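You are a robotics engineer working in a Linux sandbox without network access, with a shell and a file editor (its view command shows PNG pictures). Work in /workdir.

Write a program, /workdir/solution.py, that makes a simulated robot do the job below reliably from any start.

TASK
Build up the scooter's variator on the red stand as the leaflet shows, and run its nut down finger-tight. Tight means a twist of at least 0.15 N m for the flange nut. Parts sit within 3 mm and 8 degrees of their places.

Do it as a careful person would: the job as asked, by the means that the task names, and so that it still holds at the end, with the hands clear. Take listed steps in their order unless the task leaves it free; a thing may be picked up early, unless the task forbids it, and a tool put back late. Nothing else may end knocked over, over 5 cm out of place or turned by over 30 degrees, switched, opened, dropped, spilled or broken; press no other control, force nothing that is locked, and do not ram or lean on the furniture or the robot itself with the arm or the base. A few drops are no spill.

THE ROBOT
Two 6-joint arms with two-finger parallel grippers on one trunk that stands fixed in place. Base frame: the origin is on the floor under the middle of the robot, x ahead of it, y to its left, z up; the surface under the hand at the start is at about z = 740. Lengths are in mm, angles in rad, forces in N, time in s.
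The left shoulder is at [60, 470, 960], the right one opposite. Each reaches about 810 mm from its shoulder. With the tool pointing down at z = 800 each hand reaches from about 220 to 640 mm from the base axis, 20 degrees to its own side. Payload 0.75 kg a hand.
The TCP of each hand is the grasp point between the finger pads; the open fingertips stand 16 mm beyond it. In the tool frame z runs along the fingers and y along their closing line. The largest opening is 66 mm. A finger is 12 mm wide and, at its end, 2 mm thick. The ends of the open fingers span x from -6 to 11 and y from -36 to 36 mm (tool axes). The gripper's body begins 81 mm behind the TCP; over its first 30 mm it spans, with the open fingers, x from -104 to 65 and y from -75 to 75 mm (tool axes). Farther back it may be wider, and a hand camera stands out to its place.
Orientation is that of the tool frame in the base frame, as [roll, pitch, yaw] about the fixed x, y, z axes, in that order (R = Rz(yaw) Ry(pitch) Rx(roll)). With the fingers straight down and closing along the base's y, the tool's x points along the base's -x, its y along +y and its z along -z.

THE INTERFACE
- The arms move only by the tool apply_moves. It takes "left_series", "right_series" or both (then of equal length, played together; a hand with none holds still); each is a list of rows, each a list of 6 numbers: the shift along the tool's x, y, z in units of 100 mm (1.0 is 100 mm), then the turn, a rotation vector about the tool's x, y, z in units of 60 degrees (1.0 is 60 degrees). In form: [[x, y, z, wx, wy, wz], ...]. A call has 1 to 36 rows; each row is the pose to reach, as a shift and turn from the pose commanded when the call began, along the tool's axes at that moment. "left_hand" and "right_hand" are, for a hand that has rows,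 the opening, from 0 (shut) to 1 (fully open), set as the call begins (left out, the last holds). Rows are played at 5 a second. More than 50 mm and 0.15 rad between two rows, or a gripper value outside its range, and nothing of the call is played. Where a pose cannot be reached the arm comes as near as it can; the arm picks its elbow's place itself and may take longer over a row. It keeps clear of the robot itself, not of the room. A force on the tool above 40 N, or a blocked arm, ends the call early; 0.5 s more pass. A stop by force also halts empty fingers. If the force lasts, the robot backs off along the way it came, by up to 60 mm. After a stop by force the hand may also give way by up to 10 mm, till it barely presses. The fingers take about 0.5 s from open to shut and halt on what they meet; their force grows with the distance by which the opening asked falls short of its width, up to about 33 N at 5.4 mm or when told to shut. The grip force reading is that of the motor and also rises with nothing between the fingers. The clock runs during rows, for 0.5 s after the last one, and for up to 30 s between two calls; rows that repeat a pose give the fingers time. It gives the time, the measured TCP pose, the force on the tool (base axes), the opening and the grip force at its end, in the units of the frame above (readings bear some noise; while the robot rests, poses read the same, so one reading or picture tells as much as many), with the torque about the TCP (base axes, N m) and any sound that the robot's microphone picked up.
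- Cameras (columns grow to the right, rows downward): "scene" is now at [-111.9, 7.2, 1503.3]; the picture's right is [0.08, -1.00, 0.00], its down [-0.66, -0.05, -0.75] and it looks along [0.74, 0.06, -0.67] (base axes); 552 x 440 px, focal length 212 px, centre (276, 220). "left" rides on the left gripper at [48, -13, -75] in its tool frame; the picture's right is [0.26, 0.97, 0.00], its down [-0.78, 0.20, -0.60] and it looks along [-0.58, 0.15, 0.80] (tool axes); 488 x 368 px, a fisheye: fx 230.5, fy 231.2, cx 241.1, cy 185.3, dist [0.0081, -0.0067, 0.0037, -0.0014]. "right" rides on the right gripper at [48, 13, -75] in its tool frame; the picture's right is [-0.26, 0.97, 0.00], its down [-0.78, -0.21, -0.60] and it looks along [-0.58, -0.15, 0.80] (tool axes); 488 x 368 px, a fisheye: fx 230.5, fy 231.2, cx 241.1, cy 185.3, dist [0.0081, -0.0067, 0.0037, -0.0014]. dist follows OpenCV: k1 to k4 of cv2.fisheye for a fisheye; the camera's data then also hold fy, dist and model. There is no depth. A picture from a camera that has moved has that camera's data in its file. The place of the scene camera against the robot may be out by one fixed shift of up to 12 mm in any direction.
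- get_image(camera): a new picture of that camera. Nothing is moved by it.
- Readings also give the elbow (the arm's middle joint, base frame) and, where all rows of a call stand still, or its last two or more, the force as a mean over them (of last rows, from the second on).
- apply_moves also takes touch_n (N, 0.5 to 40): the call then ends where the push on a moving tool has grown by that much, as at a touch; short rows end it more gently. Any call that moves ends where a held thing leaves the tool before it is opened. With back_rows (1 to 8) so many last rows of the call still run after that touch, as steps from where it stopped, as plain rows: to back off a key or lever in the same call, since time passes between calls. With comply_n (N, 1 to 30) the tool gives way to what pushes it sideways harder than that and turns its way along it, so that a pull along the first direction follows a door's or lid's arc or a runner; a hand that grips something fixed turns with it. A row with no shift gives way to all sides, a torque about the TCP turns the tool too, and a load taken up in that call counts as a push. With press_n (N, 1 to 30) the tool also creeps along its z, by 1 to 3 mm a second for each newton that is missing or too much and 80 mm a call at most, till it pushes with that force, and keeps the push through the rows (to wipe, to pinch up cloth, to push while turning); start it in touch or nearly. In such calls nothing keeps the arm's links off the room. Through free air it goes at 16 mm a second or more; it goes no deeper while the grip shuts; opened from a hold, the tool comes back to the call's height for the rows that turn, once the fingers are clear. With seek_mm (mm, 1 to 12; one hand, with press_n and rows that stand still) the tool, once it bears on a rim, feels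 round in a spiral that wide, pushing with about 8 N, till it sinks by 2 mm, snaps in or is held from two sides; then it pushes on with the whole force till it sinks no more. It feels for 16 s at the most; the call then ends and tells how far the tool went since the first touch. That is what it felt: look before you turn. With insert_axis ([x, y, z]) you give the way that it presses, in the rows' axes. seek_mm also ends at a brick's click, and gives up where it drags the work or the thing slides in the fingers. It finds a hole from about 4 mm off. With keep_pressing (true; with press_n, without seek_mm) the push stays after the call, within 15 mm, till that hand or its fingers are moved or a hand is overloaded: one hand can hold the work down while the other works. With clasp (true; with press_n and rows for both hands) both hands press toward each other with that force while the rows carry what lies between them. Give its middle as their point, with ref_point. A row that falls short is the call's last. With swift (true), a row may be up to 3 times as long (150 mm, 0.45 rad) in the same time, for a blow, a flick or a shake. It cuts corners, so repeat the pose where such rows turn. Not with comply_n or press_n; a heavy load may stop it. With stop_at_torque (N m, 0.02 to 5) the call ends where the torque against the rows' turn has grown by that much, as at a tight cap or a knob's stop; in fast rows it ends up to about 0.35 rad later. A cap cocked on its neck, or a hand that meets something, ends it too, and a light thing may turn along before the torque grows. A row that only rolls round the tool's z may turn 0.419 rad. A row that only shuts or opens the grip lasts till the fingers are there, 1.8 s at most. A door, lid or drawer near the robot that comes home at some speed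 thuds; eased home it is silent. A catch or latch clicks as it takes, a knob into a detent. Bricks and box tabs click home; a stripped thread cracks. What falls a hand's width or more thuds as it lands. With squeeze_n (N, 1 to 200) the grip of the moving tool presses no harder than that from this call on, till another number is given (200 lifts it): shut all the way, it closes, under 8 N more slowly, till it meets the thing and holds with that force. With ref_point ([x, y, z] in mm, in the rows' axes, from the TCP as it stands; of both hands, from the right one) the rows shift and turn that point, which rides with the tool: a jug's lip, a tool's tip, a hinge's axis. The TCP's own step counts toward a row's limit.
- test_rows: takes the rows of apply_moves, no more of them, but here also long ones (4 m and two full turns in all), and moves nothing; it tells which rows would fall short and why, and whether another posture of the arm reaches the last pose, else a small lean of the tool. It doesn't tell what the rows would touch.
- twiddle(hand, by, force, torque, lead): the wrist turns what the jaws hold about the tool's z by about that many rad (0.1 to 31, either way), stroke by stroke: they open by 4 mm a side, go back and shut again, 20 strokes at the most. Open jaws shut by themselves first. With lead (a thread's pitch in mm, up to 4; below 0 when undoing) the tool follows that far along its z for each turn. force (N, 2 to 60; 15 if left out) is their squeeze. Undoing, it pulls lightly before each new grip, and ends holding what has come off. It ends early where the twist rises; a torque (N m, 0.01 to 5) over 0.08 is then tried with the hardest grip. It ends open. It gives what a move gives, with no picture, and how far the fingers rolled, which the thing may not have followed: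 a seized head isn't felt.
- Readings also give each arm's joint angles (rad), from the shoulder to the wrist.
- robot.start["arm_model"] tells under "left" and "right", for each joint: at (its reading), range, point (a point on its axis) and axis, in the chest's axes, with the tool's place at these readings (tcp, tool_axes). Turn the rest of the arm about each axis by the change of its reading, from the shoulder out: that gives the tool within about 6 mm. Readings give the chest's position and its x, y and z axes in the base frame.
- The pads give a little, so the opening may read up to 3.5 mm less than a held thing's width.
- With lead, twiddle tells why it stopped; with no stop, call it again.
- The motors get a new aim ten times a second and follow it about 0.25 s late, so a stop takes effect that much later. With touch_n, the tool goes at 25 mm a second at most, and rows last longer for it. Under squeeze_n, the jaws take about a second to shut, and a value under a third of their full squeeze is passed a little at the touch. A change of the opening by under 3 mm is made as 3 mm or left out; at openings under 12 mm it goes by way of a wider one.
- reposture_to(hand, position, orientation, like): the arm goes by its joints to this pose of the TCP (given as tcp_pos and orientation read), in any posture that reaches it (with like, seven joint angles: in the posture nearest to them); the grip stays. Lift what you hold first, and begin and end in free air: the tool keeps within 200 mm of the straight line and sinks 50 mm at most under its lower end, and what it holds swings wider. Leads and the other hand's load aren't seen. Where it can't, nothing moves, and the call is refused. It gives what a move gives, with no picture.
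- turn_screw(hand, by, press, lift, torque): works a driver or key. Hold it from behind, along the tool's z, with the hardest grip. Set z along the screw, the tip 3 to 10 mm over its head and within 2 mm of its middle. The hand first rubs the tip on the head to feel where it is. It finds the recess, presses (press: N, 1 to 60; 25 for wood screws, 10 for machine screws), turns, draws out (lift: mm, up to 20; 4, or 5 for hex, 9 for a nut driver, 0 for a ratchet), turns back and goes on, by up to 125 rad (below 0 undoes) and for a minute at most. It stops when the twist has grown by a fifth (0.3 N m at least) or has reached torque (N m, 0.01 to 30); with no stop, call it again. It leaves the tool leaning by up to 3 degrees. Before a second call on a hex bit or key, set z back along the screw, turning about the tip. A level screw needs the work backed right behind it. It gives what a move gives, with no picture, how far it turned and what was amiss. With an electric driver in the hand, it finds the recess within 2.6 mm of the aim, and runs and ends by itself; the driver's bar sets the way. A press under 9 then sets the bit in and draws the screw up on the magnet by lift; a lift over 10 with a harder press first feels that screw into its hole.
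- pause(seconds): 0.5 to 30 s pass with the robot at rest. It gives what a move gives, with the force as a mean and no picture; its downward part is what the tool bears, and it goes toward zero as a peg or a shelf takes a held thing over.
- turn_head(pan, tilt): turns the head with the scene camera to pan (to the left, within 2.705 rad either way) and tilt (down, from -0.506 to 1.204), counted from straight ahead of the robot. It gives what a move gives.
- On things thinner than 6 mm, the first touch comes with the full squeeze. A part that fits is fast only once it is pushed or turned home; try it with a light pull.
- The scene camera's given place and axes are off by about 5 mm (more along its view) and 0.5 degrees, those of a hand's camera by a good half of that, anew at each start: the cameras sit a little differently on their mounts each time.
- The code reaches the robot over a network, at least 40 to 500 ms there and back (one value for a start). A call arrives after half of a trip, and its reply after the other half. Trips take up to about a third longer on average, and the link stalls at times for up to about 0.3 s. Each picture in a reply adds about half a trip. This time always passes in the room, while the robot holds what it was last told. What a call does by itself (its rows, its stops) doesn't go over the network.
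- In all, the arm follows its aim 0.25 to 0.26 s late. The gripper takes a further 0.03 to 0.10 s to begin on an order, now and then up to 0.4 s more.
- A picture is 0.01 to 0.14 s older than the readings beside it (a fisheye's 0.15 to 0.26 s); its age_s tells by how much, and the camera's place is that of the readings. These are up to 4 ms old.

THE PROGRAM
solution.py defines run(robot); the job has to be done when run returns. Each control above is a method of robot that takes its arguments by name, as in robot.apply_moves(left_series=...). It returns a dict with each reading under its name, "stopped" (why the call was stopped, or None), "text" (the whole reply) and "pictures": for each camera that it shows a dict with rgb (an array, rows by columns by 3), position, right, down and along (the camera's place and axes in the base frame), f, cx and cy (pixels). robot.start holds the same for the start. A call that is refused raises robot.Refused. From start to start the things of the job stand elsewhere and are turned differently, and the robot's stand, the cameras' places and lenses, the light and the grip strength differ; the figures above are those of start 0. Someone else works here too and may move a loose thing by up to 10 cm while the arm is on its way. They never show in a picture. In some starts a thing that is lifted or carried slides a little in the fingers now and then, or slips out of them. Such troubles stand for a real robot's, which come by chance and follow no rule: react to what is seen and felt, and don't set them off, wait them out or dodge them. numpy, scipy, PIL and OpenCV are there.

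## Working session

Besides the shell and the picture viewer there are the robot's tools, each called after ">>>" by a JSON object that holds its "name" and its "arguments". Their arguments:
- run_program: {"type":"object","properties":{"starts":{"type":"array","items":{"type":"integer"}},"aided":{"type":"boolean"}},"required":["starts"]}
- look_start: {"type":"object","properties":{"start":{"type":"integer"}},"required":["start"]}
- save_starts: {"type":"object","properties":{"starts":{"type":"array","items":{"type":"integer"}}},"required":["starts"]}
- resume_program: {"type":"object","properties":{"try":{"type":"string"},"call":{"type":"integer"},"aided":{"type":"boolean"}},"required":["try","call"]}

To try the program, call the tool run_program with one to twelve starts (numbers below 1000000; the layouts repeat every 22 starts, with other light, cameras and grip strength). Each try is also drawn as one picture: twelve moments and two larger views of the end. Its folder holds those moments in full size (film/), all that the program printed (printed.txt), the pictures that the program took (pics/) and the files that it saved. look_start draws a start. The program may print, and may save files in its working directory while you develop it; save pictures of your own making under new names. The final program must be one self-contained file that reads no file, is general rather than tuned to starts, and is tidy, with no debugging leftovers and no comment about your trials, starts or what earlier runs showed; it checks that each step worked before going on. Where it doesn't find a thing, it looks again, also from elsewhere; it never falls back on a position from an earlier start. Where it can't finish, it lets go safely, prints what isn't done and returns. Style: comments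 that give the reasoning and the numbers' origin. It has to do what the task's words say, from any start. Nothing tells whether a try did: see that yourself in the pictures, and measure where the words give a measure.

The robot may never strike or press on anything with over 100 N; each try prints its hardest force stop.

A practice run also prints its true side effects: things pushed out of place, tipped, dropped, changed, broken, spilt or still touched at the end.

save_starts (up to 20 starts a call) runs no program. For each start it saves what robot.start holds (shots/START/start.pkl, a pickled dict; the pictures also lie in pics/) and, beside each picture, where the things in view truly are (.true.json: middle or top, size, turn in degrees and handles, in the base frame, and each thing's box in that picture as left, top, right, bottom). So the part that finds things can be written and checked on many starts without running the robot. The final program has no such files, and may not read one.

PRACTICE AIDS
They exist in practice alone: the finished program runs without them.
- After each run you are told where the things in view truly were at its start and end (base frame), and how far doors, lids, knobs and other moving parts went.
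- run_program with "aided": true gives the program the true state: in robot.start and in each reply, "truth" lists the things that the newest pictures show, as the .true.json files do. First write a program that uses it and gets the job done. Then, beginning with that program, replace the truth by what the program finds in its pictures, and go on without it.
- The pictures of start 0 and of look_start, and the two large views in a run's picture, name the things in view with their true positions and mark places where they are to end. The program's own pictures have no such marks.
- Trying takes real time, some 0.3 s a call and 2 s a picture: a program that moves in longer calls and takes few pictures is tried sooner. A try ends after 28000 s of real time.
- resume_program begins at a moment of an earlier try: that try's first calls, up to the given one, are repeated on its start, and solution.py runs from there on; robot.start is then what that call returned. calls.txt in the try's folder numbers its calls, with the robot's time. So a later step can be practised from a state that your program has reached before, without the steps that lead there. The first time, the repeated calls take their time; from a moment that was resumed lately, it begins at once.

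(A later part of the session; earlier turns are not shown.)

>>> {"name": "run_program", "arguments": {"starts": [67,81], "aided": true}}

```text
start 67: the program ran to its end; ended at 1800 s after 993 calls; force stops 0; side effects: none; picture: runs/021_start67/film.png
truly, at the start (base frame, mm): variator pulley middle [532.0, 47.0, 781.0], turned -90.0 degrees; steel boss middle [578.0, 135.0, 751.0], turned 4.0 degrees; ramp plate middle [495.0, -105.0, 763.0], turned 79.0 degrees; roller weight middle [509.0, 236.0, 759.0], turned -96.0 degrees; roller weight middle [503.0, -209.0, 759.0], turned 24.0 degrees; roller weight middle [568.0, 310.0, 759.0], turned -170.0 degrees; roller weight middle [660.0, -250.0, 750.0], turned 85.0 degrees; roller weight middle [417.0, 356.0, 747.0], turned -37.0 degrees; roller weight middle [611.0, -88.0, 759.0], turned 103.0 degrees; slide piece middle [521.0, 324.0, 758.0], turned 120.0 degrees; slide piece middle [567.0, 227.0, 758.0], turned -44.0 degrees; slide piece middle [527.0, 393.0, 746.0], turned -144.0 degrees; flange nut middle [589.0, -271.0, 755.0], turned 166.0 degrees; parts board middle [525.0, -170.0, 748.0], turned -95.0 degrees; parts board middle [540.0, 265.0, 748.0], turned -90.0 degrees
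truly, at the end (base frame, mm): variator pulley middle [342.0, 4.0, 781.0], turned -97.0 degrees; ramp plate middle [341.0, 3.0, 799.0], turned 142.0 degrees; roller weight middle [354.0, -27.0, 781.0], turned 114.0 degrees; slide piece middle [302.0, 33.0, 797.0], turned 143.0 degrees; slide piece middle [388.0, 23.0, 797.0], turned 23.0 degrees; slide piece middle [333.0, 274.0, 746.0], turned -39.0 degrees; flange nut middle [589.0, -271.0, 755.0], turned 166.0 degrees; duster middle [509.0, 507.0, 759.0], its own corners [[434.0, 565.0, 769.0], [487.0, 512.0, 741.0], [467.0, 449.0, 741.0], [581.0, 580.0, 741.0]], 28% lying open; parts board middle [540.0, 265.0, 748.0], turned -90.0 degrees; parts board middle [525.0, -170.0, 748.0], turned -95.0 degrees
 | z -0.62 -0.79 -0.00 yaw -38.0]')]
plan slide cost inf None
  examine 310 [('slide', '0.89', '[335.1 269.8 742.4 | z -0.78 0.63 0.01 yaw 81.4]'), ('slide', '0.56', '[334.2 270.2 745.0 | z -0.78 0.63 -0.00 yaw -146.5]')]
plan slide cost inf None
  examine 311 [('slide', '0.84', '[335.4 269.8 741.9 | z -0.77 0.64 0.01 yaw 86.2]'), ('slide', '0.51', '[328.6 274.2 749.3 | z -0.62 -0.78 -0.00 yaw -38.7]')]
plan slide cost inf None
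  examine 312 [('slide', '0.85', '[335.3 270.0 742.3 | z -0.77 0.64 0.01 yaw 86.5]'), ('slide', '0.53', '[334.4 270.4 744.9 | z -0.78 0.63 0.00 yaw -129.0]')]
plan slide cost inf None
  examine 313 [('slide', '0.86', '[335.1 270.1 742.4 | z -0.78 0.63 0.01 yaw 77.2]'), ('slide', '0.52', '[334.3 270.4 744.8 | z -0.78 0.63 -0.00 yaw -142.3]')]
plan slide cost inf None
  examine 314 [('slide', '0.86', '[335.0 270.2 742.5 | z -0.78 0.63 0.01 yaw 86.7]'), ('slide', '0.54', '[334.3 270.6 744.7 | z -0.78 0.63 -0.00 yaw -138.6]')]
plan slide cost inf None
  examine 315 [('slide', '0.88', '[335.1 270.0 742.2 | z -0.78 0.63 0.01 yaw 89.8]'), ('slide', '0.47', '[328.6 274.2 748.9 | z -0.62 -0.78 0.01 yaw -38.6]')]
plan slide cost inf None
  examine 316 [('slide', '0.84', '[335.4 269.7 742.3 | z -0.77 0.63 0.01 yaw 101.4]'), ('slide', '0.43', '[328.7 274.3 749.7 | z -0.62 -0.78 -0.00 yaw -38.4]')]
plan slide cost inf None
  examine 317 [('slide', '0.85', '[335.1 269.8 742.4 | z -0.77 0.63 0.02 yaw 117.6]'), ('slide', '0.48', '[328.6 274.3 749.3 | z -0.62 -0.78 -0.01 yaw -38.4]')]
plan slide cost inf None
  examine 318 [('slide', '0.84', '[335.1 269.9 742.3 | z -0.78 0.63 0.01 yaw 98.5]'), ('slide', '0.46', '[328.7 274.0 749.3 | z -0.63 -0.78 0.01 yaw -38.8]')]
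plan slide cost inf None
  examine 319 [('slide', '0.86', '[335.2 270.0 742.1 | z -0.77 0.63 0.01 yaw 81.2]'), ('slide', '0.44', '[328.4 274.5 749.1 | z -0.62 -0.78 -0.00 yaw -38.5]')]
plan slide cost inf None
the slide could not be picked up
  stand in 320 left 0.92 267 (0.8 -1.4 0.1 | -0.1 -0.2 0.1)
calibrated [ 0.7 -0.1  0.1 -3.1 -0.9  1.1 -0.1 -0.   0.5 -1.5  0.5 -3.2] rms 0.67 29
[('yellow', [586.0, -281.0, 757.0])]
no slide is in sight
Traceback (most recent call last):
  File "solution.py", line 2249, in run
    fitter.do_step(kind, count)
    ~~~~~~~~~~~~~~^^^^^^^^^^^^^
  File "solution.py", line 2232, in do_step
    raise Trouble(f"the {kind} step kept going wrong")
<run_path>.Trouble: the slide step kept going wrong
stopping: the slide step kept going wrong
not done: slide, nut

start 81: the program ran to its end; ended at 1365 s after 627 calls; force stops 1, the hardest at 40 N; side effects: none; picture: runs/021_start81/film.png
truly, at the start (base frame, mm): variator pulley middle [534.0, -13.0, 781.0], turned -85.0 degrees; steel boss middle [496.0, 214.0, 768.0], turned 165.0 degrees; ramp plate middle [450.0, -232.0, 759.0], turned 159.0 degrees; roller weight middle [448.0, 192.0, 759.0], turned -162.0 degrees; roller weight middle [644.0, -147.0, 759.0], turned 18.0 degrees; roller weight middle [597.0, 116.0, 759.0], turned -74.0 degrees; roller weight middle [562.0, -231.0, 759.0], turned -22.0 degrees; roller weight middle [579.0, 303.0, 759.0], turned 131.0 degrees; slide piece middle [475.0, 353.0, 749.0], turned -148.0 degrees; slide piece middle [647.0, 160.0, 758.0], turned 88.0 degrees; slide piece middle [539.0, 271.0, 758.0], turned -18.0 degrees; flange nut middle [501.0, -117.0, 752.0], turned -22.0 degrees; parts board middle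 [540.0, 215.0, 748.0], turned -90.0 degrees; duster middle [509.0, 457.0, 759.0], its own corners [[434.0, 515.0, 769.0], [487.0, 462.0, 741.0], [467.0, 399.0, 741.0], [581.0, 530.0, 741.0]], 28% lying open; leaflet middle [813.0, 94.0, 873.0], turned -88.0 degrees; parts board middle [540.0, -235.0, 748.0], turned -90.0 degrees
truly, at the end (base frame, mm): variator pulley middle [355.0, 7.0, 781.0], turned -90.0 degrees; ramp plate middle [355.0, 7.0, 799.0], turned -90.0 degrees; slide piece middle [398.0, 31.0, 797.0], turned 30.0 degrees; slide piece middle [354.0, -43.0, 797.0], turned -88.0 degrees; slide piece middle [312.0, 32.0, 797.0], turned 150.0 degrees; flange nut middle [355.0, 7.0, 812.0], turned 75.0 degrees; duster middle [509.0, 457.0, 759.0], its own corners [[434.0, 515.0, 769.0], [487.0, 462.0, 741.0], [467.0, 399.0, 741.0], [581.0, 530.0, 741.0]], 28% lying open; parts board middle [540.0, -235.0, 748.0], turned -90.0 degrees; parts board middle [540.0, 215.0, 748.0], turned -90.0 degrees
 press 2 (0.3 0.2 -0.2 | -0.0 0.0 0.1) [-4.7, -3.9, 8.0]
  laid [337.2 -268.4 750.2 | z -0.01 -0.01 1.00 yaw -20.1] foot 743.6 lean 29
  examine 143 [('nut', '0.77', '[338.0 -268.9 747.4 | z -0.02 -0.01 1.00 yaw 41.3]'), ('roller', '0.43', '[338.3 -269.3 749.4 | z -0.71 -0.70 -0.01 yaw -158.2]')]
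plan nut cost 1 ('right', 19, 'lean 1', 31, True)
  pre-grasp 144 0.72 (0.1 -0.2 0.6 | 0.0 0.2 -0.2)
  at grasp (0.7 0.2 -0.6 | -0.0 0.1 0.2)
  hold 145 w 18.1 0.70 0.76 105 (0.4 -0.1 0.5 | 0.4 -0.1 0.8)
  hold 146 w 18.1 0.74 0.80 112 (0.3 0.1 0.4 | 0.4 2.2 -0.3)
  stand in 146 right 0.89 230 (-0.1 -1.7 0.2 | -0.1 0.0 0.1)
  feel (0, 0) over (-0.4 -0.8 19.3 | -0.2 0.2 -0.0) then (-1.4 0.1 9.6 | 0.1 0.0 0.0) top 17.5 [0.9, 2.8, 9.9]
  stand in 147 right 0.86 229 (-1.0 2.2 0.8 | 0.1 -0.1 -0.0)
  nut 0.72 [-0.4 0.3 80.6 | z -0.01 0.02 1.00 yaw 159.4]
  stroke q5 2.87 w 18.1 [-0.43, 0.31, 0.08] False
  stand in 148 right 0.89 222 (-0.8 1.9 0.8 | 0.1 -0.1 -0.0)
  nut 0.68 [-0.2 0.0 79.1 | z -0.02 0.02 1.00 yaw 161.3]
  stroke q5 2.88 w 18.1 [0.21, -0.04, 0.05] False
  stand in 149 right 0.89 225 (-0.6 1.7 0.6 | 0.0 -0.0 -0.1)
  nut 0.66 [-0.4 0.1 78.4 | z -0.01 0.02 1.00 yaw 160.6]
  stroke q5 2.87 w 18.1 [-0.19, 0.04, 0.04] False
  stand in 150 right 0.84 225 (-0.3 1.6 0.7 | 0.1 -0.1 -0.0)
  nut 0.67 [-0.4 0.2 77.3 | z -0.01 0.02 1.00 yaw 161.3]
  stroke q5 2.87 w 18.1 [0.0, 0.06, 0.06] False
  stand in 151 right 0.90 217 (-0.4 1.4 0.8 | 0.1 -0.0 -0.0)
  nut 0.71 [-0.2 0.0 76.0 | z -0.00 0.02 1.00 yaw 159.9]
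  stroke q5 2.87 w 18.1 [-0.12, 0.05, 0.07] False
  stand in 152 right 0.88 216 (0.0 1.3 0.7 | 0.1 -0.1 0.0)
  nut 0.74 [-0.4 0.2 75.1 | z -0.01 0.01 1.00 yaw 161.2]
  stroke q5 2.86 w 18.1 [-0.08, 0.08, 0.04] False
  stand in 153 right 0.85 227 (-0.3 1.8 0.8 | 0.1 -0.0 -0.2)
  nut 0.67 [-0.4 0.3 74.3 | z -0.01 0.01 1.00 yaw 161.6]
right arm stopped: stopped in row 15 (right hand): the torque grew by the amount asked; the commanded pose is now the measured one
  stroke q5 1.73 w 18.1 [0.27, -0.18, -0.15] True
  stand in 154 right 0.95 214 (-0.7 -0.8 0.4 | 0.0 -0.0 -0.1)
  nut 0.43 [-0.5 -0.4 73.6 | z -0.01 -0.01 1.00 yaw -133.1]
right arm stopped: stopped in row 5 (right hand): the torque grew by the amount asked; the commanded pose is now the measured one
  stroke q5 -2.42 w 18.1 [0.06, -0.06, -0.07] True
  stand in 155 right 0.87 259 (1.7 1.8 0.6 | 0.2 -0.2 -0.1)
  nut 0.56 [-0.1 0.6 73.5 | z 0.00 0.00 1.00 yaw 104.9]
the variator is built and its nut is tight
```

```bash
cd /workdir; ls runs | tail -2
```

```text
021_start67
021_start81
```

```bash
cd /workdir; ls; wc -l src/*.py; ls runs | tail -8; ls runs/021_start67
```

```text
build.py
crop.py
dev.py
devhook.py
edit.py
exp
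lib0.py
mont.py
pics
replay.py
res.py
runs
shots
solution.py
src
src_v1
start0
t1.py
t10.py
t11.py
t12.py
t13.py
t14.py
t15.py
t16.py
t17.py
t18.py
t19.py
t2.py
t20.py
t21.py
t22.py
t23.py
t24.py
t25.py
t26.py
t27.py
t28.py
t29.py
t3.py
t4.py
t5.py
t6.py
t7.py
t7x.py
t8.py
t9.py
tab.py
vis0.py
    88 src/a_base.py
   101 src/b_shape.py
   141 src/c_models.py
   195 src/d_view.py
   288 src/e_arm.py
    56 src/f_colour.py
   143 src/g_bench.py
   261 src/h_find.py
   215 src/i_grasp.py
   353 src/j_job.py
   418 src/k_steps.py
  2259 total
015_start22
016_start22
017_start22
018_start22
019_start22
020_start22
021_start67
021_start81
boss1.ck
calls.txt
film
film.png
pics
plate1.ck
printed.txt
roller1.ck
roller2.ck
roller3.ck
roller4.ck
roller5.ck
roller6.ck
slide1.ck
slide2.ck
solution.py
survey.ck
views.pkl
```

```bash
cd /workdir; cat src/a_base.py src/b_shape.py src/c_models.py
```

```text
import copy
import functools
import itertools

import cv2
import numpy as np
from scipy import ndimage
from scipy.optimize import least_squares
from scipy.spatial import ConvexHull
from scipy.spatial.transform import Rotation

PI = np.pi
DEG = PI / 180
UP = np.array([0.0, 0.0, 1.0])
HANDS = ("left", "right")
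TABLE = 740.0  # height of the bench, from the task


class Trouble(Exception):
    """A step did not go as planned."""


# ---------------------------------------------------------------- poses (4 x 4, mm)

def unit(v):
    v = np.asarray(v, float)
    return v / (np.linalg.norm(v, axis=-1, keepdims=True) + 1e-12)


def wrap(angle, period=2 * PI):
    return (angle + period / 2) % period - period / 2


def pose(p=(0, 0, 0), R=None):
    T = np.eye(4)
    T[:3, 3] = p
    if R is not None:
        T[:3, :3] = R
    return T


def shift(x=0.0, y=0.0, z=0.0):
    return pose((x, y, z))


def turn(vector):
    return pose(R=Rotation.from_rotvec(np.array(vector, float)).as_matrix())


def rx(a):
    c, s = np.cos(a), np.sin(a)
    return np.array([[1, 0, 0, 0], [0, c, -s, 0], [0, s, c, 0], [0, 0, 0, 1.0]])


def ry(a):
    c, s = np.cos(a), np.sin(a)
    return np.array([[c, 0, s, 0], [0, 1, 0, 0], [-s, 0, c, 0], [0, 0, 0, 1.0]])


def rz(a):
    c, s = np.cos(a), np.sin(a)
    return np.array([[c, -s, 0, 0], [s, c, 0, 0], [0, 0, 1, 0], [0, 0, 0, 1.0]])


def inv(T):
    return pose(-T[:3, :3].T @ T[:3, 3], T[:3, :3].T)


def carry(T, points):
    return np.asarray(points, float) @ T[:3, :3].T + T[:3, 3]


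def nudge(T, d):
    """T shifted by d[:3] and turned about its own origin by d[3:], both in the outer frame."""
    return pose(T[:3, 3] + d[:3], turn(d[3:])[:3, :3] @ T[:3, :3])


def gap(A, B):
    """The d for which nudge(B, d) is A."""
    return np.r_[A[:3, 3] - B[:3, 3], Rotation.from_matrix(A[:3, :3] @ B[:3, :3].T).as_rotvec()]


def heading(v):
    return np.arctan2(v[1], v[0])


def norm(v):
    return float(np.linalg.norm(v))


# ---------------------------------------------------------------- solid models

class Shape:
    """A union of convex blocks and of tubes round z, with points along the edges that show."""

    def __init__(self, spacing):
        self.spacing = spacing
        self.blocks, self.tubes, self.outlines, self.far_rims = [], [], [], []
        self.corners = np.zeros((0, 3))
        self.points, self.tangents = np.zeros((0, 3)), np.zeros((0, 3))

    @property
    def radius(self):
        return np.linalg.norm(self.corners, axis=1).max()

    def block(self, corners, T=np.eye(4)):
        corners = carry(T, corners)
        self.blocks.append(np.unique(ConvexHull(corners).equations.round(6), axis=0))
        self.corners = np.r_[self.corners, corners]

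    def box(self, xs, ys, zs, T=np.eye(4)):
        self.block(list(itertools.product(xs, ys, zs)), T)

    def tube(self, r_in, r_out, z0, z1, outline=None):
        """outline: the stretch of z over which the tube's side shows against what is behind."""
        self.tubes.append((r_in, r_out, z0, z1))
        self.corners = np.r_[self.corners, ring(r_out, z0, 16), ring(r_out, z1, 16)]
        if outline:
            self.outlines.append((r_out, *outline))

    def line(self, *path, T=np.eye(4)):
        path = carry(T, path)
        for a, b in zip(path[:-1], path[1:]):
            n = max(1, round(norm(b - a) / self.spacing))
            self.points = np.r_[self.points, a + np.outer((np.arange(n) + 0.5) / n, b - a)]
            self.tangents = np.r_[self.tangents, np.tile(unit(b - a), (n, 1))]

    def circle(self, r, z, far_only=False):
        """far_only: a soft edge that shows only as the outline of the end that faces away."""
        points = ring(r, z, max(8, round(2 * PI * r / self.spacing)))
        tangents = unit(np.cross(UP, points))
        if far_only:
            self.far_rims.append((z, points, tangents))
        else:
            self.points, self.tangents = np.r_[self.points, points], np.r_[self.tangents, tangents]

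    def distance(self, points):
        """A lower bound on each point's distance from the solid; negative inside it."""
        near = np.full(len(points), np.inf)
        for planes in self.blocks:
            near = np.minimum(near, (planes[:, :3] @ points.T + planes[:, 3:]).max(0))
        r, z = np.hypot(points[:, 0], points[:, 1]), points[:, 2]
        for r_in, r_out, z0, z1 in self.tubes:
            bore = r_in - r if r_in else -r_out - r
            near = np.minimum(near, np.max([bore, r - r_out, z0 - z, z - z1], 0))
        return near

    def reach(self, eye, rays):
        """How far each ray from eye runs before it meets the solid (inf for a miss)."""
        near = np.full(len(rays), np.inf)
        for planes in self.blocks:
            slope = planes[:, :3] @ rays.T + 1e-12
            t = -(planes[:, :3] @ eye + planes[:, 3])[:, None] / slope
            enter = np.where(slope < 0, t, 0).max(0)
            leave = np.where(slope > 0, t, np.inf).min(0)
            near = np.where(enter < leave, np.minimum(near, enter), near)
        a = rays[:, 0] ** 2 + rays[:, 1] ** 2 + 1e-12
        mid = -(rays[:, :2] @ eye[:2]) / a
        miss = eye[0] ** 2 + eye[1] ** 2 - a * mid ** 2
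        for r_in, r_out, z0, z1 in self.tubes:
            t0, t1 = (z0 - eye[2]) / (rays[:, 2] + 1e-12), (z1 - eye[2]) / (rays[:, 2] + 1e-12)
            outer = np.sqrt(np.maximum(r_out ** 2 - miss, 0) / a)
            inner = np.sqrt(np.maximum(r_in ** 2 - miss, 0) / a)
            enter = np.maximum(np.minimum(t0, t1), mid - outer)
            leave = np.minimum(np.maximum(t0, t1), mid + outer)
            enter = np.where(np.abs(enter - mid) < inner, mid + inner, enter)
            near = np.where((enter < leave) & (enter > 0), np.minimum(near, enter), near)
        return near

    def edges(self, eye):
        """Edge points and their directions, with the tubes' outlines as seen from eye."""
        points, tangents = [self.points], [self.tangents]
        for z, rim, along in self.far_rims:
            if (eye[2] - z) * z < 0:
                points.append(rim)
                tangents.append(along)
        for r, z0, z1 in self.outlines:
            if norm(eye[:2]) > 1.3 * r:
                zs = np.linspace(z0, z1, max(2, round((z1 - z0) / self.spacing)))
                for side in (-1, 1):
                    a = heading(eye) + side * np.arccos(r / norm(eye[:2]))
                    points.append(np.array([r * np.cos(a), r * np.sin(a), 0]) + np.outer(zs, UP))
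                    tangents.append(np.tile(UP, (len(zs), 1)))
        return np.concatenate(points), np.concatenate(tangents)


def ring(r, z, n):
    a = np.arange(n) * 2 * PI / n
    return np.c_[r * np.cos(a), r * np.sin(a), np.full(n, z)]


# All sizes below were measured from the hand cameras' pictures of the things themselves.

STUD_TOP, RIM = 83.0, 62.0
CHANNELS = [rz((30 + 60 * k) * DEG) for k in range(6)]
RIBS = [rz(120 * k * DEG) for k in range(3)]


def add_pulley(s):
    """The parts of the stand that are round: rim, floor, hub and stud."""
    s.tube(58.5, 61.6, 24.2, 56.2, outline=(28, 54))
    s.tube(12.5, 61.6, 24.2, 31)
    s.tube(12.5, 17, 20, 40)
    s.tube(0, 6, 12, STUD_TOP, outline=(42, 80))
    for r, z in (61.6, 56.2), (58.5, 56.2), (61.6, 24.2), (12.5, 40), (17, 40), (5.5, STUD_TOP):
        s.circle(r, z)
    return s


def add_marks(s):
    """The three ribs and the square foot: all else looks the same every 60 degrees."""
    for T in RIBS:
        s.box((48.6, 59), (-2.1, 2.1), (25, 57), T)
        for y in -2.1, 2.1:
            s.line((48.6, y, 32), (48.6, y, 57), (57, y, 57), T=T)
    s.box((-65, 65), (-65, 65), (2.6, 11.3))
    for k in range(4):
        s.line((65, -65, 11.3), (65, 65, 11.3), (65, 65, 2.6), (65, -65, 2.6), T=rz(k * PI / 2))
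    return s


def stand_shape():
    """Origin on the bench under the stud, x through a rib and square to the red foot."""
    s = add_marks(add_pulley(Shape(3.0)))
    for T in CHANNELS:
        s.block([(x, y, z) for y in (-8.4, 8.4)
                 for x, z in ((39.6, 31), (57.1, 49.4), (57.1, 47.4))], T)
        s.box((19, 22.1), (-9, 9), (25, 38.1), T)
        for x, z in (19, 38.1), (22.1, 38.1), (39.6, 31), (57.1, 49.4):
            s.line((x, -8.2, z), (x, 8.2, z), T=T)
        for d in -1, 1:
            s.box((22, 57), (d * 9.65, d * 11.3), (25, 38.1), T)
            s.line((48.3, d * 8.4, 40.2), (57.1, d * 8.4, 49.4), T=T)
            for y in 9.65, 11.3:
                s.line((24, d * y, 38.1), (52, d * y, 38.1), T=T)
    return s


def boss_shape():
    s = Shape(2.0)
    s.tube(6.2, 11, -19.4, 19.4, outline=(-17, 17))
    for z in -19.3, 19.3:
        s.circle(11, z)
        s.circle(6.2, z)
    return s


def roller_shape():
    s = Shape(1.5)
    s.tube(0, 10, -6.5, 6.5, outline=(-5.5, 5.5))
    s.tube(0, 9, -7.5, 7.5)
    for d in -1, 1:
        s.circle(8.9, d * 7.45)
        s.circle(3.2, d * 7.5)
        s.circle(10, d * 6.5, far_only=True)
    return s


def plate_shape():
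    """Hub up, x through a notch; the six pads on it only serve as edges to see it by."""
    s = Shape(2.5)
    s.tube(7.2, 15, -6.5, 6.5, outline=(-1, 5))
    s.tube(7.2, 43.1, -6.5, -3.5)
    for r in 7.3, 15:
        s.circle(r, 6.5)
    a = np.linspace(7.8 * DEG, 112.2 * DEG, 41)
    arc = np.c_[56 * np.cos(a), 56 * np.sin(a), np.full(len(a), -3.5)]
    for T in RIBS:
        s.line(*arc, T=T)
        s.line((55.5, -7.6, -3.5), (43.1, -7.6, -3.5), (43.1, 7.6, -3.5), (55.5, 7.6, -3.5), T=T)
        sector = np.r_[arc[::5], [(20, 7.6, -3.5), (-3.4, 21.1, -3.5)]]
        s.block(np.r_[sector, sector - 3 * UP], T)
    for T in CHANNELS:
        s.line(*[(x, y, -2.9) for x, y in ((21.4, 7.1), (52, 7.1), (52, -7.1), (21.4, -7.1),
                                           (21.4, 7.1))], T=T)
    return s


def slide_shape():
    """Cap up, the groove open towards +x."""
    s = Shape(1.5)
    s.box((-6, -2.2), (-2.8, 2.8), (-9.3, 9.5))
    for d in -1, 1:
        s.box((-6, 6), (d * 2.8, d * 10), (-1.8, 9.5))
        s.box((-6, 6), (d * 2.8, d * 7.15), (-9.3, -1.8))
        profile = [(2.8, 9.5), (10, 9.5), (10, -1.8), (7.15, -1.8), (7.15, -9.3), (2.8, -9.3)]
        for x in -6, 6:
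            s.line(*[(x, d * y, z) for y, z in profile])
        for y, z in (10, 9.5), (10, -1.8), (7.15, -9.3):
            s.line((-6, d * y, z), (6, d * y, z))
        s.line(*[(x, d * 2.8, z) for x, z in ((-2.2, 9.5), (6, 9.5), (6, -9.3), (-2.2, -9.3))])
    for x, z in itertools.product((-6, -2.2), (-9.3, 9.5)):
        s.line((x, -2.8, z), (x, 2.8, z))
    return s


def nut_shape():
    """Flange down, x through a corner of the hexagon."""
    s = Shape(1.5)
    s.tube(6.1, 12.5, -6.5, -4)
    for r, z in (12.5, -4), (12.5, -6.5), (6.1, 6.5), (6.1, -6.5):
        s.circle(r, z)
    top, foot = ring(10.9, 6.5, 6), ring(10.9, -4, 6)
    s.block(np.r_[top, foot])
    s.line(*top, top[0])
    s.line(*foot, foot[0])
    for a, b in zip(top, foot):
        s.line(a, b)
    return s


def finger_shape(width):
    """Both fingers in the tool's frame: what they hide, and the outlines that show."""
    s = Shape(2.0)
    for d in -1, 1:
        T = shift(y=d * width / 2) @ np.diag([1, d, 1, 1.0])
        s.block([(-1.2, 0, 15.7), (8.5, 0, 15.7), (-1.2, 2.6, 15.7), (8.5, 2.8, 15.7),
                 (-25.1, 6.6, -50.8), (-25.1, 25, -50.8), (19.1, 24.3, -35.3), (20, 5, -35.3),
                 (20, 7, -60)], T)
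        s.block([(x, y, z) for y in (7, 26) for x, z in
                 ((19, -38), (26, -46), (27, -62), (-26, -52), (-32, -75), (20, -75))], T)
        s.line((-25, 6.68, -50.8), (-1.13, 0.04, 15.7), (8.44, 0.04, 15.7), T=T)
        s.line((8.44, 2.8, 15.7), (19, 24.2, -35.3), T=T)
    return s


STAND, ROUND, MARKS = stand_shape(), add_pulley(Shape(3.0)), add_marks(Shape(1.5))
MARKS.tubes = ROUND.tubes
SHAPES = {"boss": boss_shape(), "roller": roller_shape(), "plate": plate_shape(),
          "slide": slide_shape(), "nut": nut_shape()}
```

```bash
cd /workdir; cat src/d_view.py src/e_arm.py
```

```text
# ---------------------------------------------------------------- pictures

class View:
    """A picture, its camera's pose T, and the solids (shape, pose) known to stand in the way."""

    def __init__(self, picture, T, screens=()):
        self.rgb = np.asarray(picture["rgb"], np.float32)
        self.f = np.array([picture["f"], picture.get("fy", picture["f"])])
        self.c = np.array([picture["cx"], picture["cy"]])
        self.dist = picture.get("dist")
        self.T, self.screens = T, list(screens)
        self.grains = {}

    @property
    def eye(self):
        return self.T[:3, 3]

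    def bend(self, angle):
        k, a2 = self.dist, angle * angle
        return 1 + a2 * (k[0] + a2 * (k[1] + a2 * (k[2] + a2 * k[3])))

    def pixel(self, points):
        c = (np.asarray(points, float) - self.eye) @ self.T[:3, :3]
        if self.dist is None:
            return c[..., :2] / c[..., 2:] * self.f + self.c
        r = np.hypot(c[..., 0], c[..., 1]) + 1e-9
        angle = np.arctan2(r, c[..., 2])
        return c[..., :2] * (angle * self.bend(angle) / r)[..., None] * self.f + self.c

    def ray(self, uv):
        m = (np.asarray(uv, float) - self.c) / self.f
        r = np.linalg.norm(m, axis=-1, keepdims=True) + 1e-9
        angle = np.arctan(r) if self.dist is None else r / self.bend(r / self.bend(r))
        return np.concatenate([m * np.sin(angle) / r, np.cos(angle)], -1) @ self.T[:3, :3].T

    def on_level(self, uv, z):
        d = self.ray(uv)
        return self.eye + d * ((z - self.eye[2]) / np.minimum(d[..., 2:], -1e-3))

    def inside(self, uv, margin=4):
        """In the frame, and within the fisheye's lit circle (1.08 rad from its axis)."""
        size = np.array(self.rgb.shape[1::-1])
        ok = ((uv >= margin) & (uv <= size - 1 - margin)).all(-1)
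        if self.dist is not None:
            ok &= np.linalg.norm(uv - self.c, axis=-1) < 1.08 * self.f[0] - margin
        return ok

    def reach(self, rays, solids):
        near = np.full(len(rays), np.inf)
        for shape, T in solids:
            d = T[:3, 3] - self.eye
            close = np.flatnonzero(d @ d - np.maximum(rays @ d, 0) ** 2 < shape.radius ** 2)
            if len(close):
                hits = shape.reach(carry(inv(T), self.eye), rays[close] @ T[:3, :3])
                near[close] = np.minimum(near[close], hits)
        return near

    def sees(self, points, solids=()):
        d = points - self.eye
        length = np.linalg.norm(d, axis=1)
        near = self.reach(d / length[:, None], self.screens + list(solids))
        return (near > length - 0.7) & self.inside(self.pixel(points))

    def edges(self, shape, T):
        """The edge points of a posed shape that show, and their directions, in its own frame."""
        points, tangents = shape.edges(carry(inv(T), self.eye))
        world = carry(T, points)
        keep = np.flatnonzero(self.sees(world, [(shape, T)]))
        # An edge within 2.5 px of something in front of it would be mixed up with that outline.
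        uv, normal = self.across(world[keep], tangents[keep] @ T[:3, :3].T)
        length = np.linalg.norm(world[keep] - self.eye, axis=1)
        free = np.ones(len(keep), bool)
        for side in (-2.5, 2.5):
            free &= self.reach(self.ray(uv + side * normal), self.screens) > length - 2
        return points[keep[free]], tangents[keep[free]]

    def across(self, points, tangents):
        """Pixels of edge points and the unit vectors across the edges there."""
        uv = self.pixel(points)
        along = unit(self.pixel(points + 0.1 * tangents) - uv)
        return uv, np.c_[along[:, 1], -along[:, 0]]

    def steps(self, uv, normal, span):
        """Offsets across each edge, and the colour step per pixel at each offset."""
        offsets = np.arange(-span - 1, span + 1.01, 0.5)
        grid = uv[:, None] + offsets[None, :, None] * normal[:, None]
        along = (normal[:, ::-1] * [1, -1])[:, None]
        colour = sum(sample(self.rgb, grid + k * along) for k in (-0.8, 0, 0.8)) / 3
        step = np.linalg.norm(colour[:, 2:] - colour[:, :-2], axis=-1)
        return offsets[1:-1], step

    def grain(self, blur):
        """The direction of the edges near each pixel, as cosine and sine of twice its angle."""
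        if blur not in self.grains:
            soft = cv2.GaussianBlur(self.rgb, (0, 0), 0.7)
            gx, gy = (cv2.Sobel(soft, -1, *d, scale=1 / 8) for d in ((1, 0), (0, 1)))
            xx, yy, xy = (gx * gx).sum(2), (gy * gy).sum(2), (gx * gy).sum(2)
            # Steps well over 5 grey levels a pixel all count alike.
            field = np.dstack([xx - yy, 2 * xy]) / (xx + yy + 5 ** 2)[..., None]
            self.grains[blur] = cv2.GaussianBlur(field, (0, 0), blur)
        return self.grains[blur]

    def find_edges(self, uv, normal, span):
        """Offset of the likeliest colour step across each edge, and how clear it is (0 to 1)."""
        offsets, step = self.steps(uv, normal, span)
        a, b, c = step[:, :-2], step[:, 1:-1], step[:, 2:]
        liking = np.sqrt(b) * np.exp(-1.2 * (offsets[1:-1] / span) ** 2) * ((b >= a) & (b > c))
        pick = np.arange(len(uv)), liking.argmax(1)
        a, b, c = a[pick], b[pick], c[pick]
        found = offsets[1:-1][pick[1]] + 0.25 * (a - c) / np.minimum(a - 2 * b + c, -1e-6)
        # The grain alone gives steps of up to about 4 grey levels.
        return found, np.clip((b - 4) / 12, 0, 1) * (liking[pick] > 0)


def sample(image, uv):
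    uv = np.asarray(uv, np.float32)
    if uv.size == 0:
        return np.zeros(uv.shape[:-1] + image.shape[2:], np.float32)
    grid = uv.reshape(len(uv), -1, 2)
    out = cv2.remap(image, grid, None, cv2.INTER_CUBIC, borderMode=cv2.BORDER_REPLICATE)
    return out.reshape(uv.shape[:-1] + image.shape[2:])


def spread(mm, degrees, T=np.eye(4)):
    """Information matrix of a pose known to so many mm and degrees along the axes of T."""
    sigma = np.r_[np.broadcast_to(mm, 3), np.broadcast_to(degrees, 3) * DEG]
    axes = np.kron(np.eye(2), T[:3, :3])
    return axes @ np.diag(sigma ** -2.0) @ axes.T


class Fit:
    """A fitted pose T, the information that the pictures gave on it, and how well they agree."""

    def __init__(self, T, information, agree, count):
        self.T, self.information, self.agree, self.count = T, information, agree, count


def fit_edges(views, shape, T, prior, spans=(6, 4, 3, 2, 2), expected=None):
    """Pull a shape's edges onto the colour steps near them, held back by a prior on its pose."""
    expected = T if expected is None else expected
    for i, span in enumerate(spans):
        if i % 2 == 0:
            shown = [view.edges(shape, T) for view in views]
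        rows, offsets, clear = [], [], []
        for view, (points, tangents) in zip(views, shown):
            world = carry(T, points)
            uv, normal = view.across(world, tangents @ T[:3, :3].T)
            offset, weight = view.find_edges(uv, normal, span)
            push = np.stack([((view.pixel(world + 0.1 * e) - uv) * normal).sum(1) / 0.1
                             for e in np.eye(3)], 1)
            rows.append(np.c_[push, np.cross(world - T[:3, 3], push)])
            offsets.append(offset)
            clear.append(weight)
        J, offset, clear = map(np.concatenate, (rows, offsets, clear))
        d, scale = np.zeros(6), 0.2 * span + 0.1
        for _ in range(4):
            # Neighbouring edge points err alike, so each counts as good to 0.7 px only.
            weight = clear / (1 + ((offset - J @ d) / scale) ** 2) ** 2 / 0.7 ** 2
            information = J.T @ (J * weight[:, None])
            d = np.linalg.solve(information + prior, J.T @ (weight * offset) + prior @ gap(expected, T))
        T = nudge(T, d)
    agree = (clear * (np.abs(offset - J @ d) < 0.8)).sum() / max(len(offset), 1)
    return Fit(T, information, agree, len(offset))


def likeness(view, shape, poses, blur):
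    """How well the shape's edges run along the picture's at each of some neighbouring poses."""
    poses = np.array(poses)
    middle = poses[len(poses) // 2]
    points, tangents = view.edges(shape, middle)
    if len(points) < 8:
        return np.zeros(len(poses))
    keep = np.unique(np.linspace(0, len(points) - 1, 220).astype(int))
    points, tangents = points[keep], tangents[keep]
    normal = view.across(carry(middle, points), tangents @ middle[:3, :3].T)[1]
    doubled = np.c_[normal[:, 0] ** 2 - normal[:, 1] ** 2, 2 * normal[:, 0] * normal[:, 1]]
    uv = view.pixel(np.einsum("kij,nj->kni", poses[:, :3, :3], points) + poses[:, None, :3, 3])
    field = cv2.remap(view.grain(blur), uv.astype(np.float32), None, cv2.INTER_LINEAR)
    return (field * doubled).sum((1, 2)) / len(points)


def sweep(view, shape, T, angle, step=2.5):
    """The best pose among those that turn T about the eye by up to angle, in steps of pixels."""
    n = int(np.ceil(angle * view.f[0] / step))
    towards = unit(T[:3, 3] - view.eye)
    a = unit(np.cross(towards, view.T[:3, 0]))
    grid = np.mgrid[-n:n + 1, -n:n + 1].reshape(2, -1).T * step / view.f[0]
    turns = Rotation.from_rotvec(grid @ np.array([a, np.cross(towards, a)])).as_matrix()
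    poses = np.tile(np.eye(4), (len(grid), 1, 1))
    poses[:, :3, :3] = turns @ T[:3, :3]
    poses[:, :3, 3] = turns @ (T[:3, 3] - view.eye) + view.eye
    score = likeness(view, shape, poses, 0.6 * step)
    return poses[score.argmax()], score.max()


# ---------------------------------------------------------------- arms

SHOULDER = {"left": np.array([60, 470, 960.0]), "right": np.array([60, -470, 960.0])}
# Link lengths and the upper arm's built-in bend, worked out from robot.start["arm_model"].
UPPER, FORE, WRIST, BEND = 305.9, 300.0, 199.7, 0.1974
# Joint ranges of that model, less a margin; the elbow also stays clear of full stretch.
LOWEST = np.array([-2.9, -1.7, 0.42, -2.9, 0.12, -2.93])
HIGHEST = np.array([2.9, 1.2, 2.9, 2.9, 2.12, 2.93])
DOWN = ry(PI)  # fingers straight down, closing along the base's y


def forward(hand, q):
    upper = pose(SHOULDER[hand]) @ rz(q[0])
    elbow = carry(upper @ ry(q[1] + BEND), UPPER * UP)
    fore = pose(elbow) @ rz(q[0]) @ ry(q[1] + q[2]) @ shift(z=FORE)
    return fore @ rz(q[3]) @ ry(q[4]) @ rz(q[5]) @ shift(z=WRIST)


def backward(hand, T):
    """The six joint angles for a tool pose, elbow up; None where it is out of reach."""
    w = T[:3, 3] - WRIST * T[:3, 2] - SHOULDER[hand]
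    d = norm(w)
    if not 100 < d < UPPER + FORE:
        return None
    swing, slope = heading(w), np.arctan2(norm(w[:2]), w[2])
    lift = slope - np.arccos((UPPER ** 2 + d * d - FORE ** 2) / (2 * UPPER * d)) - BEND
    fold = slope + np.arccos((FORE ** 2 + d * d - UPPER ** 2) / (2 * FORE * d)) - lift
    M = (rz(swing) @ ry(lift + fold))[:3, :3].T @ T[:3, :3]
    return np.array([swing, lift, fold, heading(M[:, 2]), np.arccos(np.clip(M[2, 2], -1, 1)),
                     np.arctan2(M[2, 1], -M[2, 0])])


def within(q, margin=0.0):
    return q is not None and bool(np.all(q > LOWEST + margin) and np.all(q < HIGHEST - margin))


def jacobian(hand, q):
    T = forward(hand, q)
    return np.stack([gap(forward(hand, q + 1e-4 * e), T) / 1e-4 for e in np.eye(6)], 1)


def camera_pose(picture):
    u, _, v = np.linalg.svd(np.c_[picture["right"], picture["down"], picture["along"]])
    return pose(picture["position"], u @ v)


class Arm:
    """One arm, moved in true poses: the joints' offsets and their friction are allowed for."""

    def __init__(self, robot, hand):
        self.robot, self.hand = robot, hand
        self.side = 1 if hand == "left" else -1
        self.held = None  # (shape, its pose in the tool's frame)
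        self.note(robot.start)
        self.command, self.command_known = self.read, False
        # Reading minus command of a joint that last turned up (row 0) or down (row 1), in rad.
        # These are typical values; they are learnt anew from every free move.
        self.lag = np.array([[-3, -2, -4, -3, -4, -4], [3, 38, 12, 3, 4, 4]]) * 1e-3
        self.offset = np.zeros(6)  # true minus read joint angles, see calibrate()
        picture = robot.start["pictures"][hand]
        self.mount = self.told_mount = inv(forward(hand, self.read)) @ camera_pose(picture)
        self.mat = None  # the bench mat's colour as this camera shows it

    def note(self, reply):
        self.reply = reply
        R = Rotation.from_euler("xyz", reply[self.hand + "_orientation"]).as_matrix()
        self.read = backward(self.hand, pose(reply[self.hand + "_tcp_pos"], R))
        self.width = reply[self.hand + "_width"]
        if reply.get("stopped"):
            print(f"{self.hand} arm stopped: {reply['stopped']}")
            self.command, self.command_known = self.read, False
        if self.held and self.width < 4:
            self.held = None
            raise Trouble(f"a part has slipped out of the {self.hand} hand")

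    @property
    def q(self):
        return self.read + self.offset

    @property
    def tool(self):
        return forward(self.hand, self.q)

    def joints(self, T, margin=0.0):
        """True joint angles for a true tool pose; None where the arm cannot take it."""
        q = backward(self.hand, T)
        return q if q is not None and within(q - self.offset, margin) else None

    def anchor(self):
        """Rows count from the last command, which a stop or a press leaves unknown.

        It is set anew in the middle of each joint's friction, so that the arm stays where it is.
        """
        if self.command_known:
            return
        self.command = self.read
        for q in self.read - self.lag.mean(0), self.read:
            T = forward(self.hand, q)
            try:
                reply = self.robot.reposture_to(
                    hand=self.hand, position=T[:3, 3].tolist(),
                    orientation=Rotation.from_matrix(T[:3, :3]).as_euler("xyz").tolist(),
                    like=self.reply[self.hand + "_joint angles"])
            except self.robot.Refused:
                continue
            self.command, self.command_known = q, True
            return self.note(reply)

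    def send(self, commands, opening=None, **options):
        """Play joint commands as rows, in as many calls as they need. False after a stop."""
        if opening is not None:
            options[self.hand + "_hand"] = float(np.clip(opening / 66, 0, 1))
        while commands:
            start = inv(forward(self.hand, self.command))
            rows = [gap(start @ forward(self.hand, q), np.eye(4)) for q in commands[:36]]
            # A rotation vector jumps at half a turn, so a call ends before that.
            n = next((i for i, row in enumerate(rows) if norm(row[3:]) > 2.8), len(rows))
            rows = np.array(rows[:n]) / [100, 100, 100, PI / 3, PI / 3, PI / 3]
            self.command, commands = commands[n - 1], commands[n:]
            self.note(self.robot.apply_moves(**{self.hand + "_series": rows.tolist()}, **options))
            if self.reply["stopped"]:
                return False
        return True

    def follow(self, path, step=36.0, hold=1, free=True, **options):
        """Run through true joint positions, leading each joint's command by its friction."""
        self.anchor()
        commands, here, way = [self.command], self.read, np.full(6, -1)
        for q in np.array(path) - self.offset:
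            moving = np.abs(q - here) > 1.2e-3  # less is lost in the readings' noise
            way = np.where(moving, q < here, way)
            here = np.where(moving, q, here)
            last = commands[-1]
            aim = np.where(moving, q - self.lag[way, range(6)], last)
            # Rows may be 50 mm and 0.15 rad long.
            for n in itertools.count(1):
                stops = [last + (aim - last) * i / n for i in range(n + 1)]
                poses = [forward(self.hand, stop) for stop in stops]
                gaps = [gap(b, a) for a, b in zip(poses, poses[1:])]
                if all(norm(d[:3]) < step and norm(d[3:]) < 0.14 for d in gaps):
                    break
            commands += stops[1:]
        done = self.send(commands[1:] + commands[-1:] * hold, **options)
        if done and free:
            for j in np.flatnonzero(way >= 0):
                surprise = self.read[j] - self.command[j] - self.lag[way[j], j]
                self.lag[way[j], j] += 0.4 * np.clip(surprise, -0.015, 0.015)
        return done

    def line(self, T, start=None, spacing=8.0):
        """Joint positions along the straight line to T, cut short where the reach ends."""
        start = self.tool if start is None else start
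        d = gap(T, start)
        n = int(max(norm(d[:3]) / spacing, norm(d[3:]) / 0.1)) + 1
        path = [self.joints(nudge(start, d * (i + 1) / n), -0.07) for i in range(n)]
        return list(itertools.takewhile(lambda q: q is not None, path))

    def glide(self, T, spacing=8.0, **options):
        """Move straight and slowly; short rows keep the joints calm where they turn back."""
        path = self.line(T, spacing=spacing)
        return bool(path) and self.follow(path, step=10.0, **options)

    def withdraw(self, T):
        """Draw back to T; a part that is left behind may stop the move, so it is taken up again."""
        return any(self.glide(T, free=False) for _ in range(3))

    def settle(self, T, mm=1.2, tries=3):
        """Aim again till the readings agree: each aim scatters by about a millimetre."""
        for _ in range(tries):
            d = gap(T, self.tool)
            if norm(d[:2]) < mm and abs(d[2]) < 1.5 * mm and norm(d[3:]) < 0.6 * mm * DEG:
                break
            if not self.glide(T):
                return False
        return True

    def grip(self, opening, **options):
        self.anchor()
        return self.send([self.command] * 2, opening=opening, **options)

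    def press(self, newtons, rows, **options):
        """Bear straight down with a set force; the robot itself moves the command for that."""
        before = self.tool  #D
        done = self.send([self.command] * rows, press_n=newtons,
                         insert_axis=(-self.tool[2, :3]).tolist(), **options)
        self.command_known = False
        print("   press", newtons, D6(gap(self.tool, before)), self.reply[self.hand + "_wrist_force"])  #D
        return done

    def roll(self, angle, step, **options):
        """Turn the wrist alone, as far as its range goes. False after a stop."""
        angle = np.clip(self.read[5] + angle, LOWEST[5] + 0.05, HIGHEST[5] - 0.05) - self.read[5]
        turns = np.linspace(0, angle, int(abs(angle) / step) + 2)[1:]
        done = self.send([self.command + a * np.eye(6)[5] for a in turns], **options)
        self.command_known &= "press_n" not in options
        return done

    def look(self):
        picture = self.robot.get_image(camera=self.hand)["pictures"][self.hand]
        read = backward(self.hand, camera_pose(picture) @ inv(self.told_mount))
        return HandView(picture, self, read)

    def find_fingers(self, views):
        """The camera sits a few millimetres off its told place; the fingers show by how much."""
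        fits = []
        for view in views:
            plain, shape = View(view.picture, self.told_mount), finger_shape(view.width)
            fits.append(max((fit_edges([plain], shape, shift(x, y), spread(4, 0.25),
                                       (12, 8, 6, 4, 3, 2), np.eye(4))
                             for x in (-3, 0, 3) for y in (-4, 0, 4)), key=lambda fit: fit.agree))
        good = max(fit.agree for fit in fits) - 0.08
        d = np.median([gap(fit.T, np.eye(4)) for fit in fits if fit.agree > good], 0)
        self.mount = inv(nudge(np.eye(4), d)) @ self.told_mount
        print(self.hand, "fingers", d * [1, 1, 1, 57, 57, 57], [round(f.agree, 2) for f in fits])  #D


class HandView(View):
    """A hand camera's picture; its place follows the arm's calibration as that improves."""

    def __init__(self, picture, arm, read):
        super().__init__(picture, None)
        self.picture, self.arm, self.read = picture, arm, read
        self.width, self.held = arm.width, arm.held
        self.fingers = finger_shape(arm.width)
        self.place()
        dev_view(self)  #D

    def place(self):
        self.tool = forward(self.arm.hand, self.read + self.arm.offset)
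        self.T = self.tool @ self.arm.mount
        self.screens = [(self.fingers, self.tool)]
        if self.held:
            self.screens.append((self.held[0], self.tool @ self.held[1]))
        return self


class Sighting:
    """The stand as one picture showed it, kept in the camera's frame."""

    def __init__(self, view, fit, stay):
        self.arm, self.read, self.stay = view.arm, view.read, stay
        self.seen = inv(view.T) @ fit.T
        axes = np.kron(np.eye(2), view.T[:3, :3])
        # Beyond the fit's own scatter: the joints' play, and 0.5 % of the range from blur.
        ray = self.seen[:3, 3]
        scatter = axes.T @ np.linalg.inv(fit.information + spread(50, 20)) @ axes
        scatter += np.linalg.inv(spread(0.4, 0.15))
        scatter[:3, :3] += 0.005 ** 2 * np.outer(ray, ray)
        self.whiten = np.linalg.inv(np.linalg.cholesky(scatter))


def calibrate(arms, sightings):
    """Find the joint offsets under which all pictures show one level stand on the bench.

    Returns the stand's pose during its last stay (it gets a new pose each time it is moved).
    """
    stays = sorted({s.stay for s in sightings})
    arms = list(arms)

    def camera(s, offset):
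        return forward(s.arm.hand, s.read + offset) @ s.arm.mount

    def stand(x, stay):
        px, py, yaw = x[12:].reshape(-1, 3)[stays.index(stay)]
        return shift(px, py, TABLE) @ rz(yaw)

    # The readings' 2 to 6 degrees of error lie mostly in the two rolls of the wrist.
    sigma = np.tile([0.5, 0.4, 0.4, 1.8, 0.8, 3.0], 2) * DEG

    def misfit(x):
        rows = [x[:12] / sigma]
        for s in sightings:
            eye = camera(s, x[:12].reshape(2, 6)[arms.index(s.arm)])
            rows.append(s.whiten @ gap(inv(eye) @ stand(x, s.stay), s.seen))
        return np.concatenate(rows)

    x = [arm.offset for arm in arms]
    for stay in stays:
        s = [s for s in sightings if s.stay == stay][-1]
        T = camera(s, s.arm.offset) @ s.seen
        x.append([T[0, 3], T[1, 3], heading(T[:, 0])])
    x = least_squares(misfit, np.concatenate(x), loss="soft_l1", x_scale="jac", max_nfev=12).x
    for arm, offset in zip(arms, x[:12].reshape(2, 6)):
        arm.offset = offset
    print("calibrated", x[:12] / DEG, "rms", np.sqrt(np.mean(misfit(x) ** 2)).round(2), len(sightings))  #D
    return stand(x, stays[-1])
```

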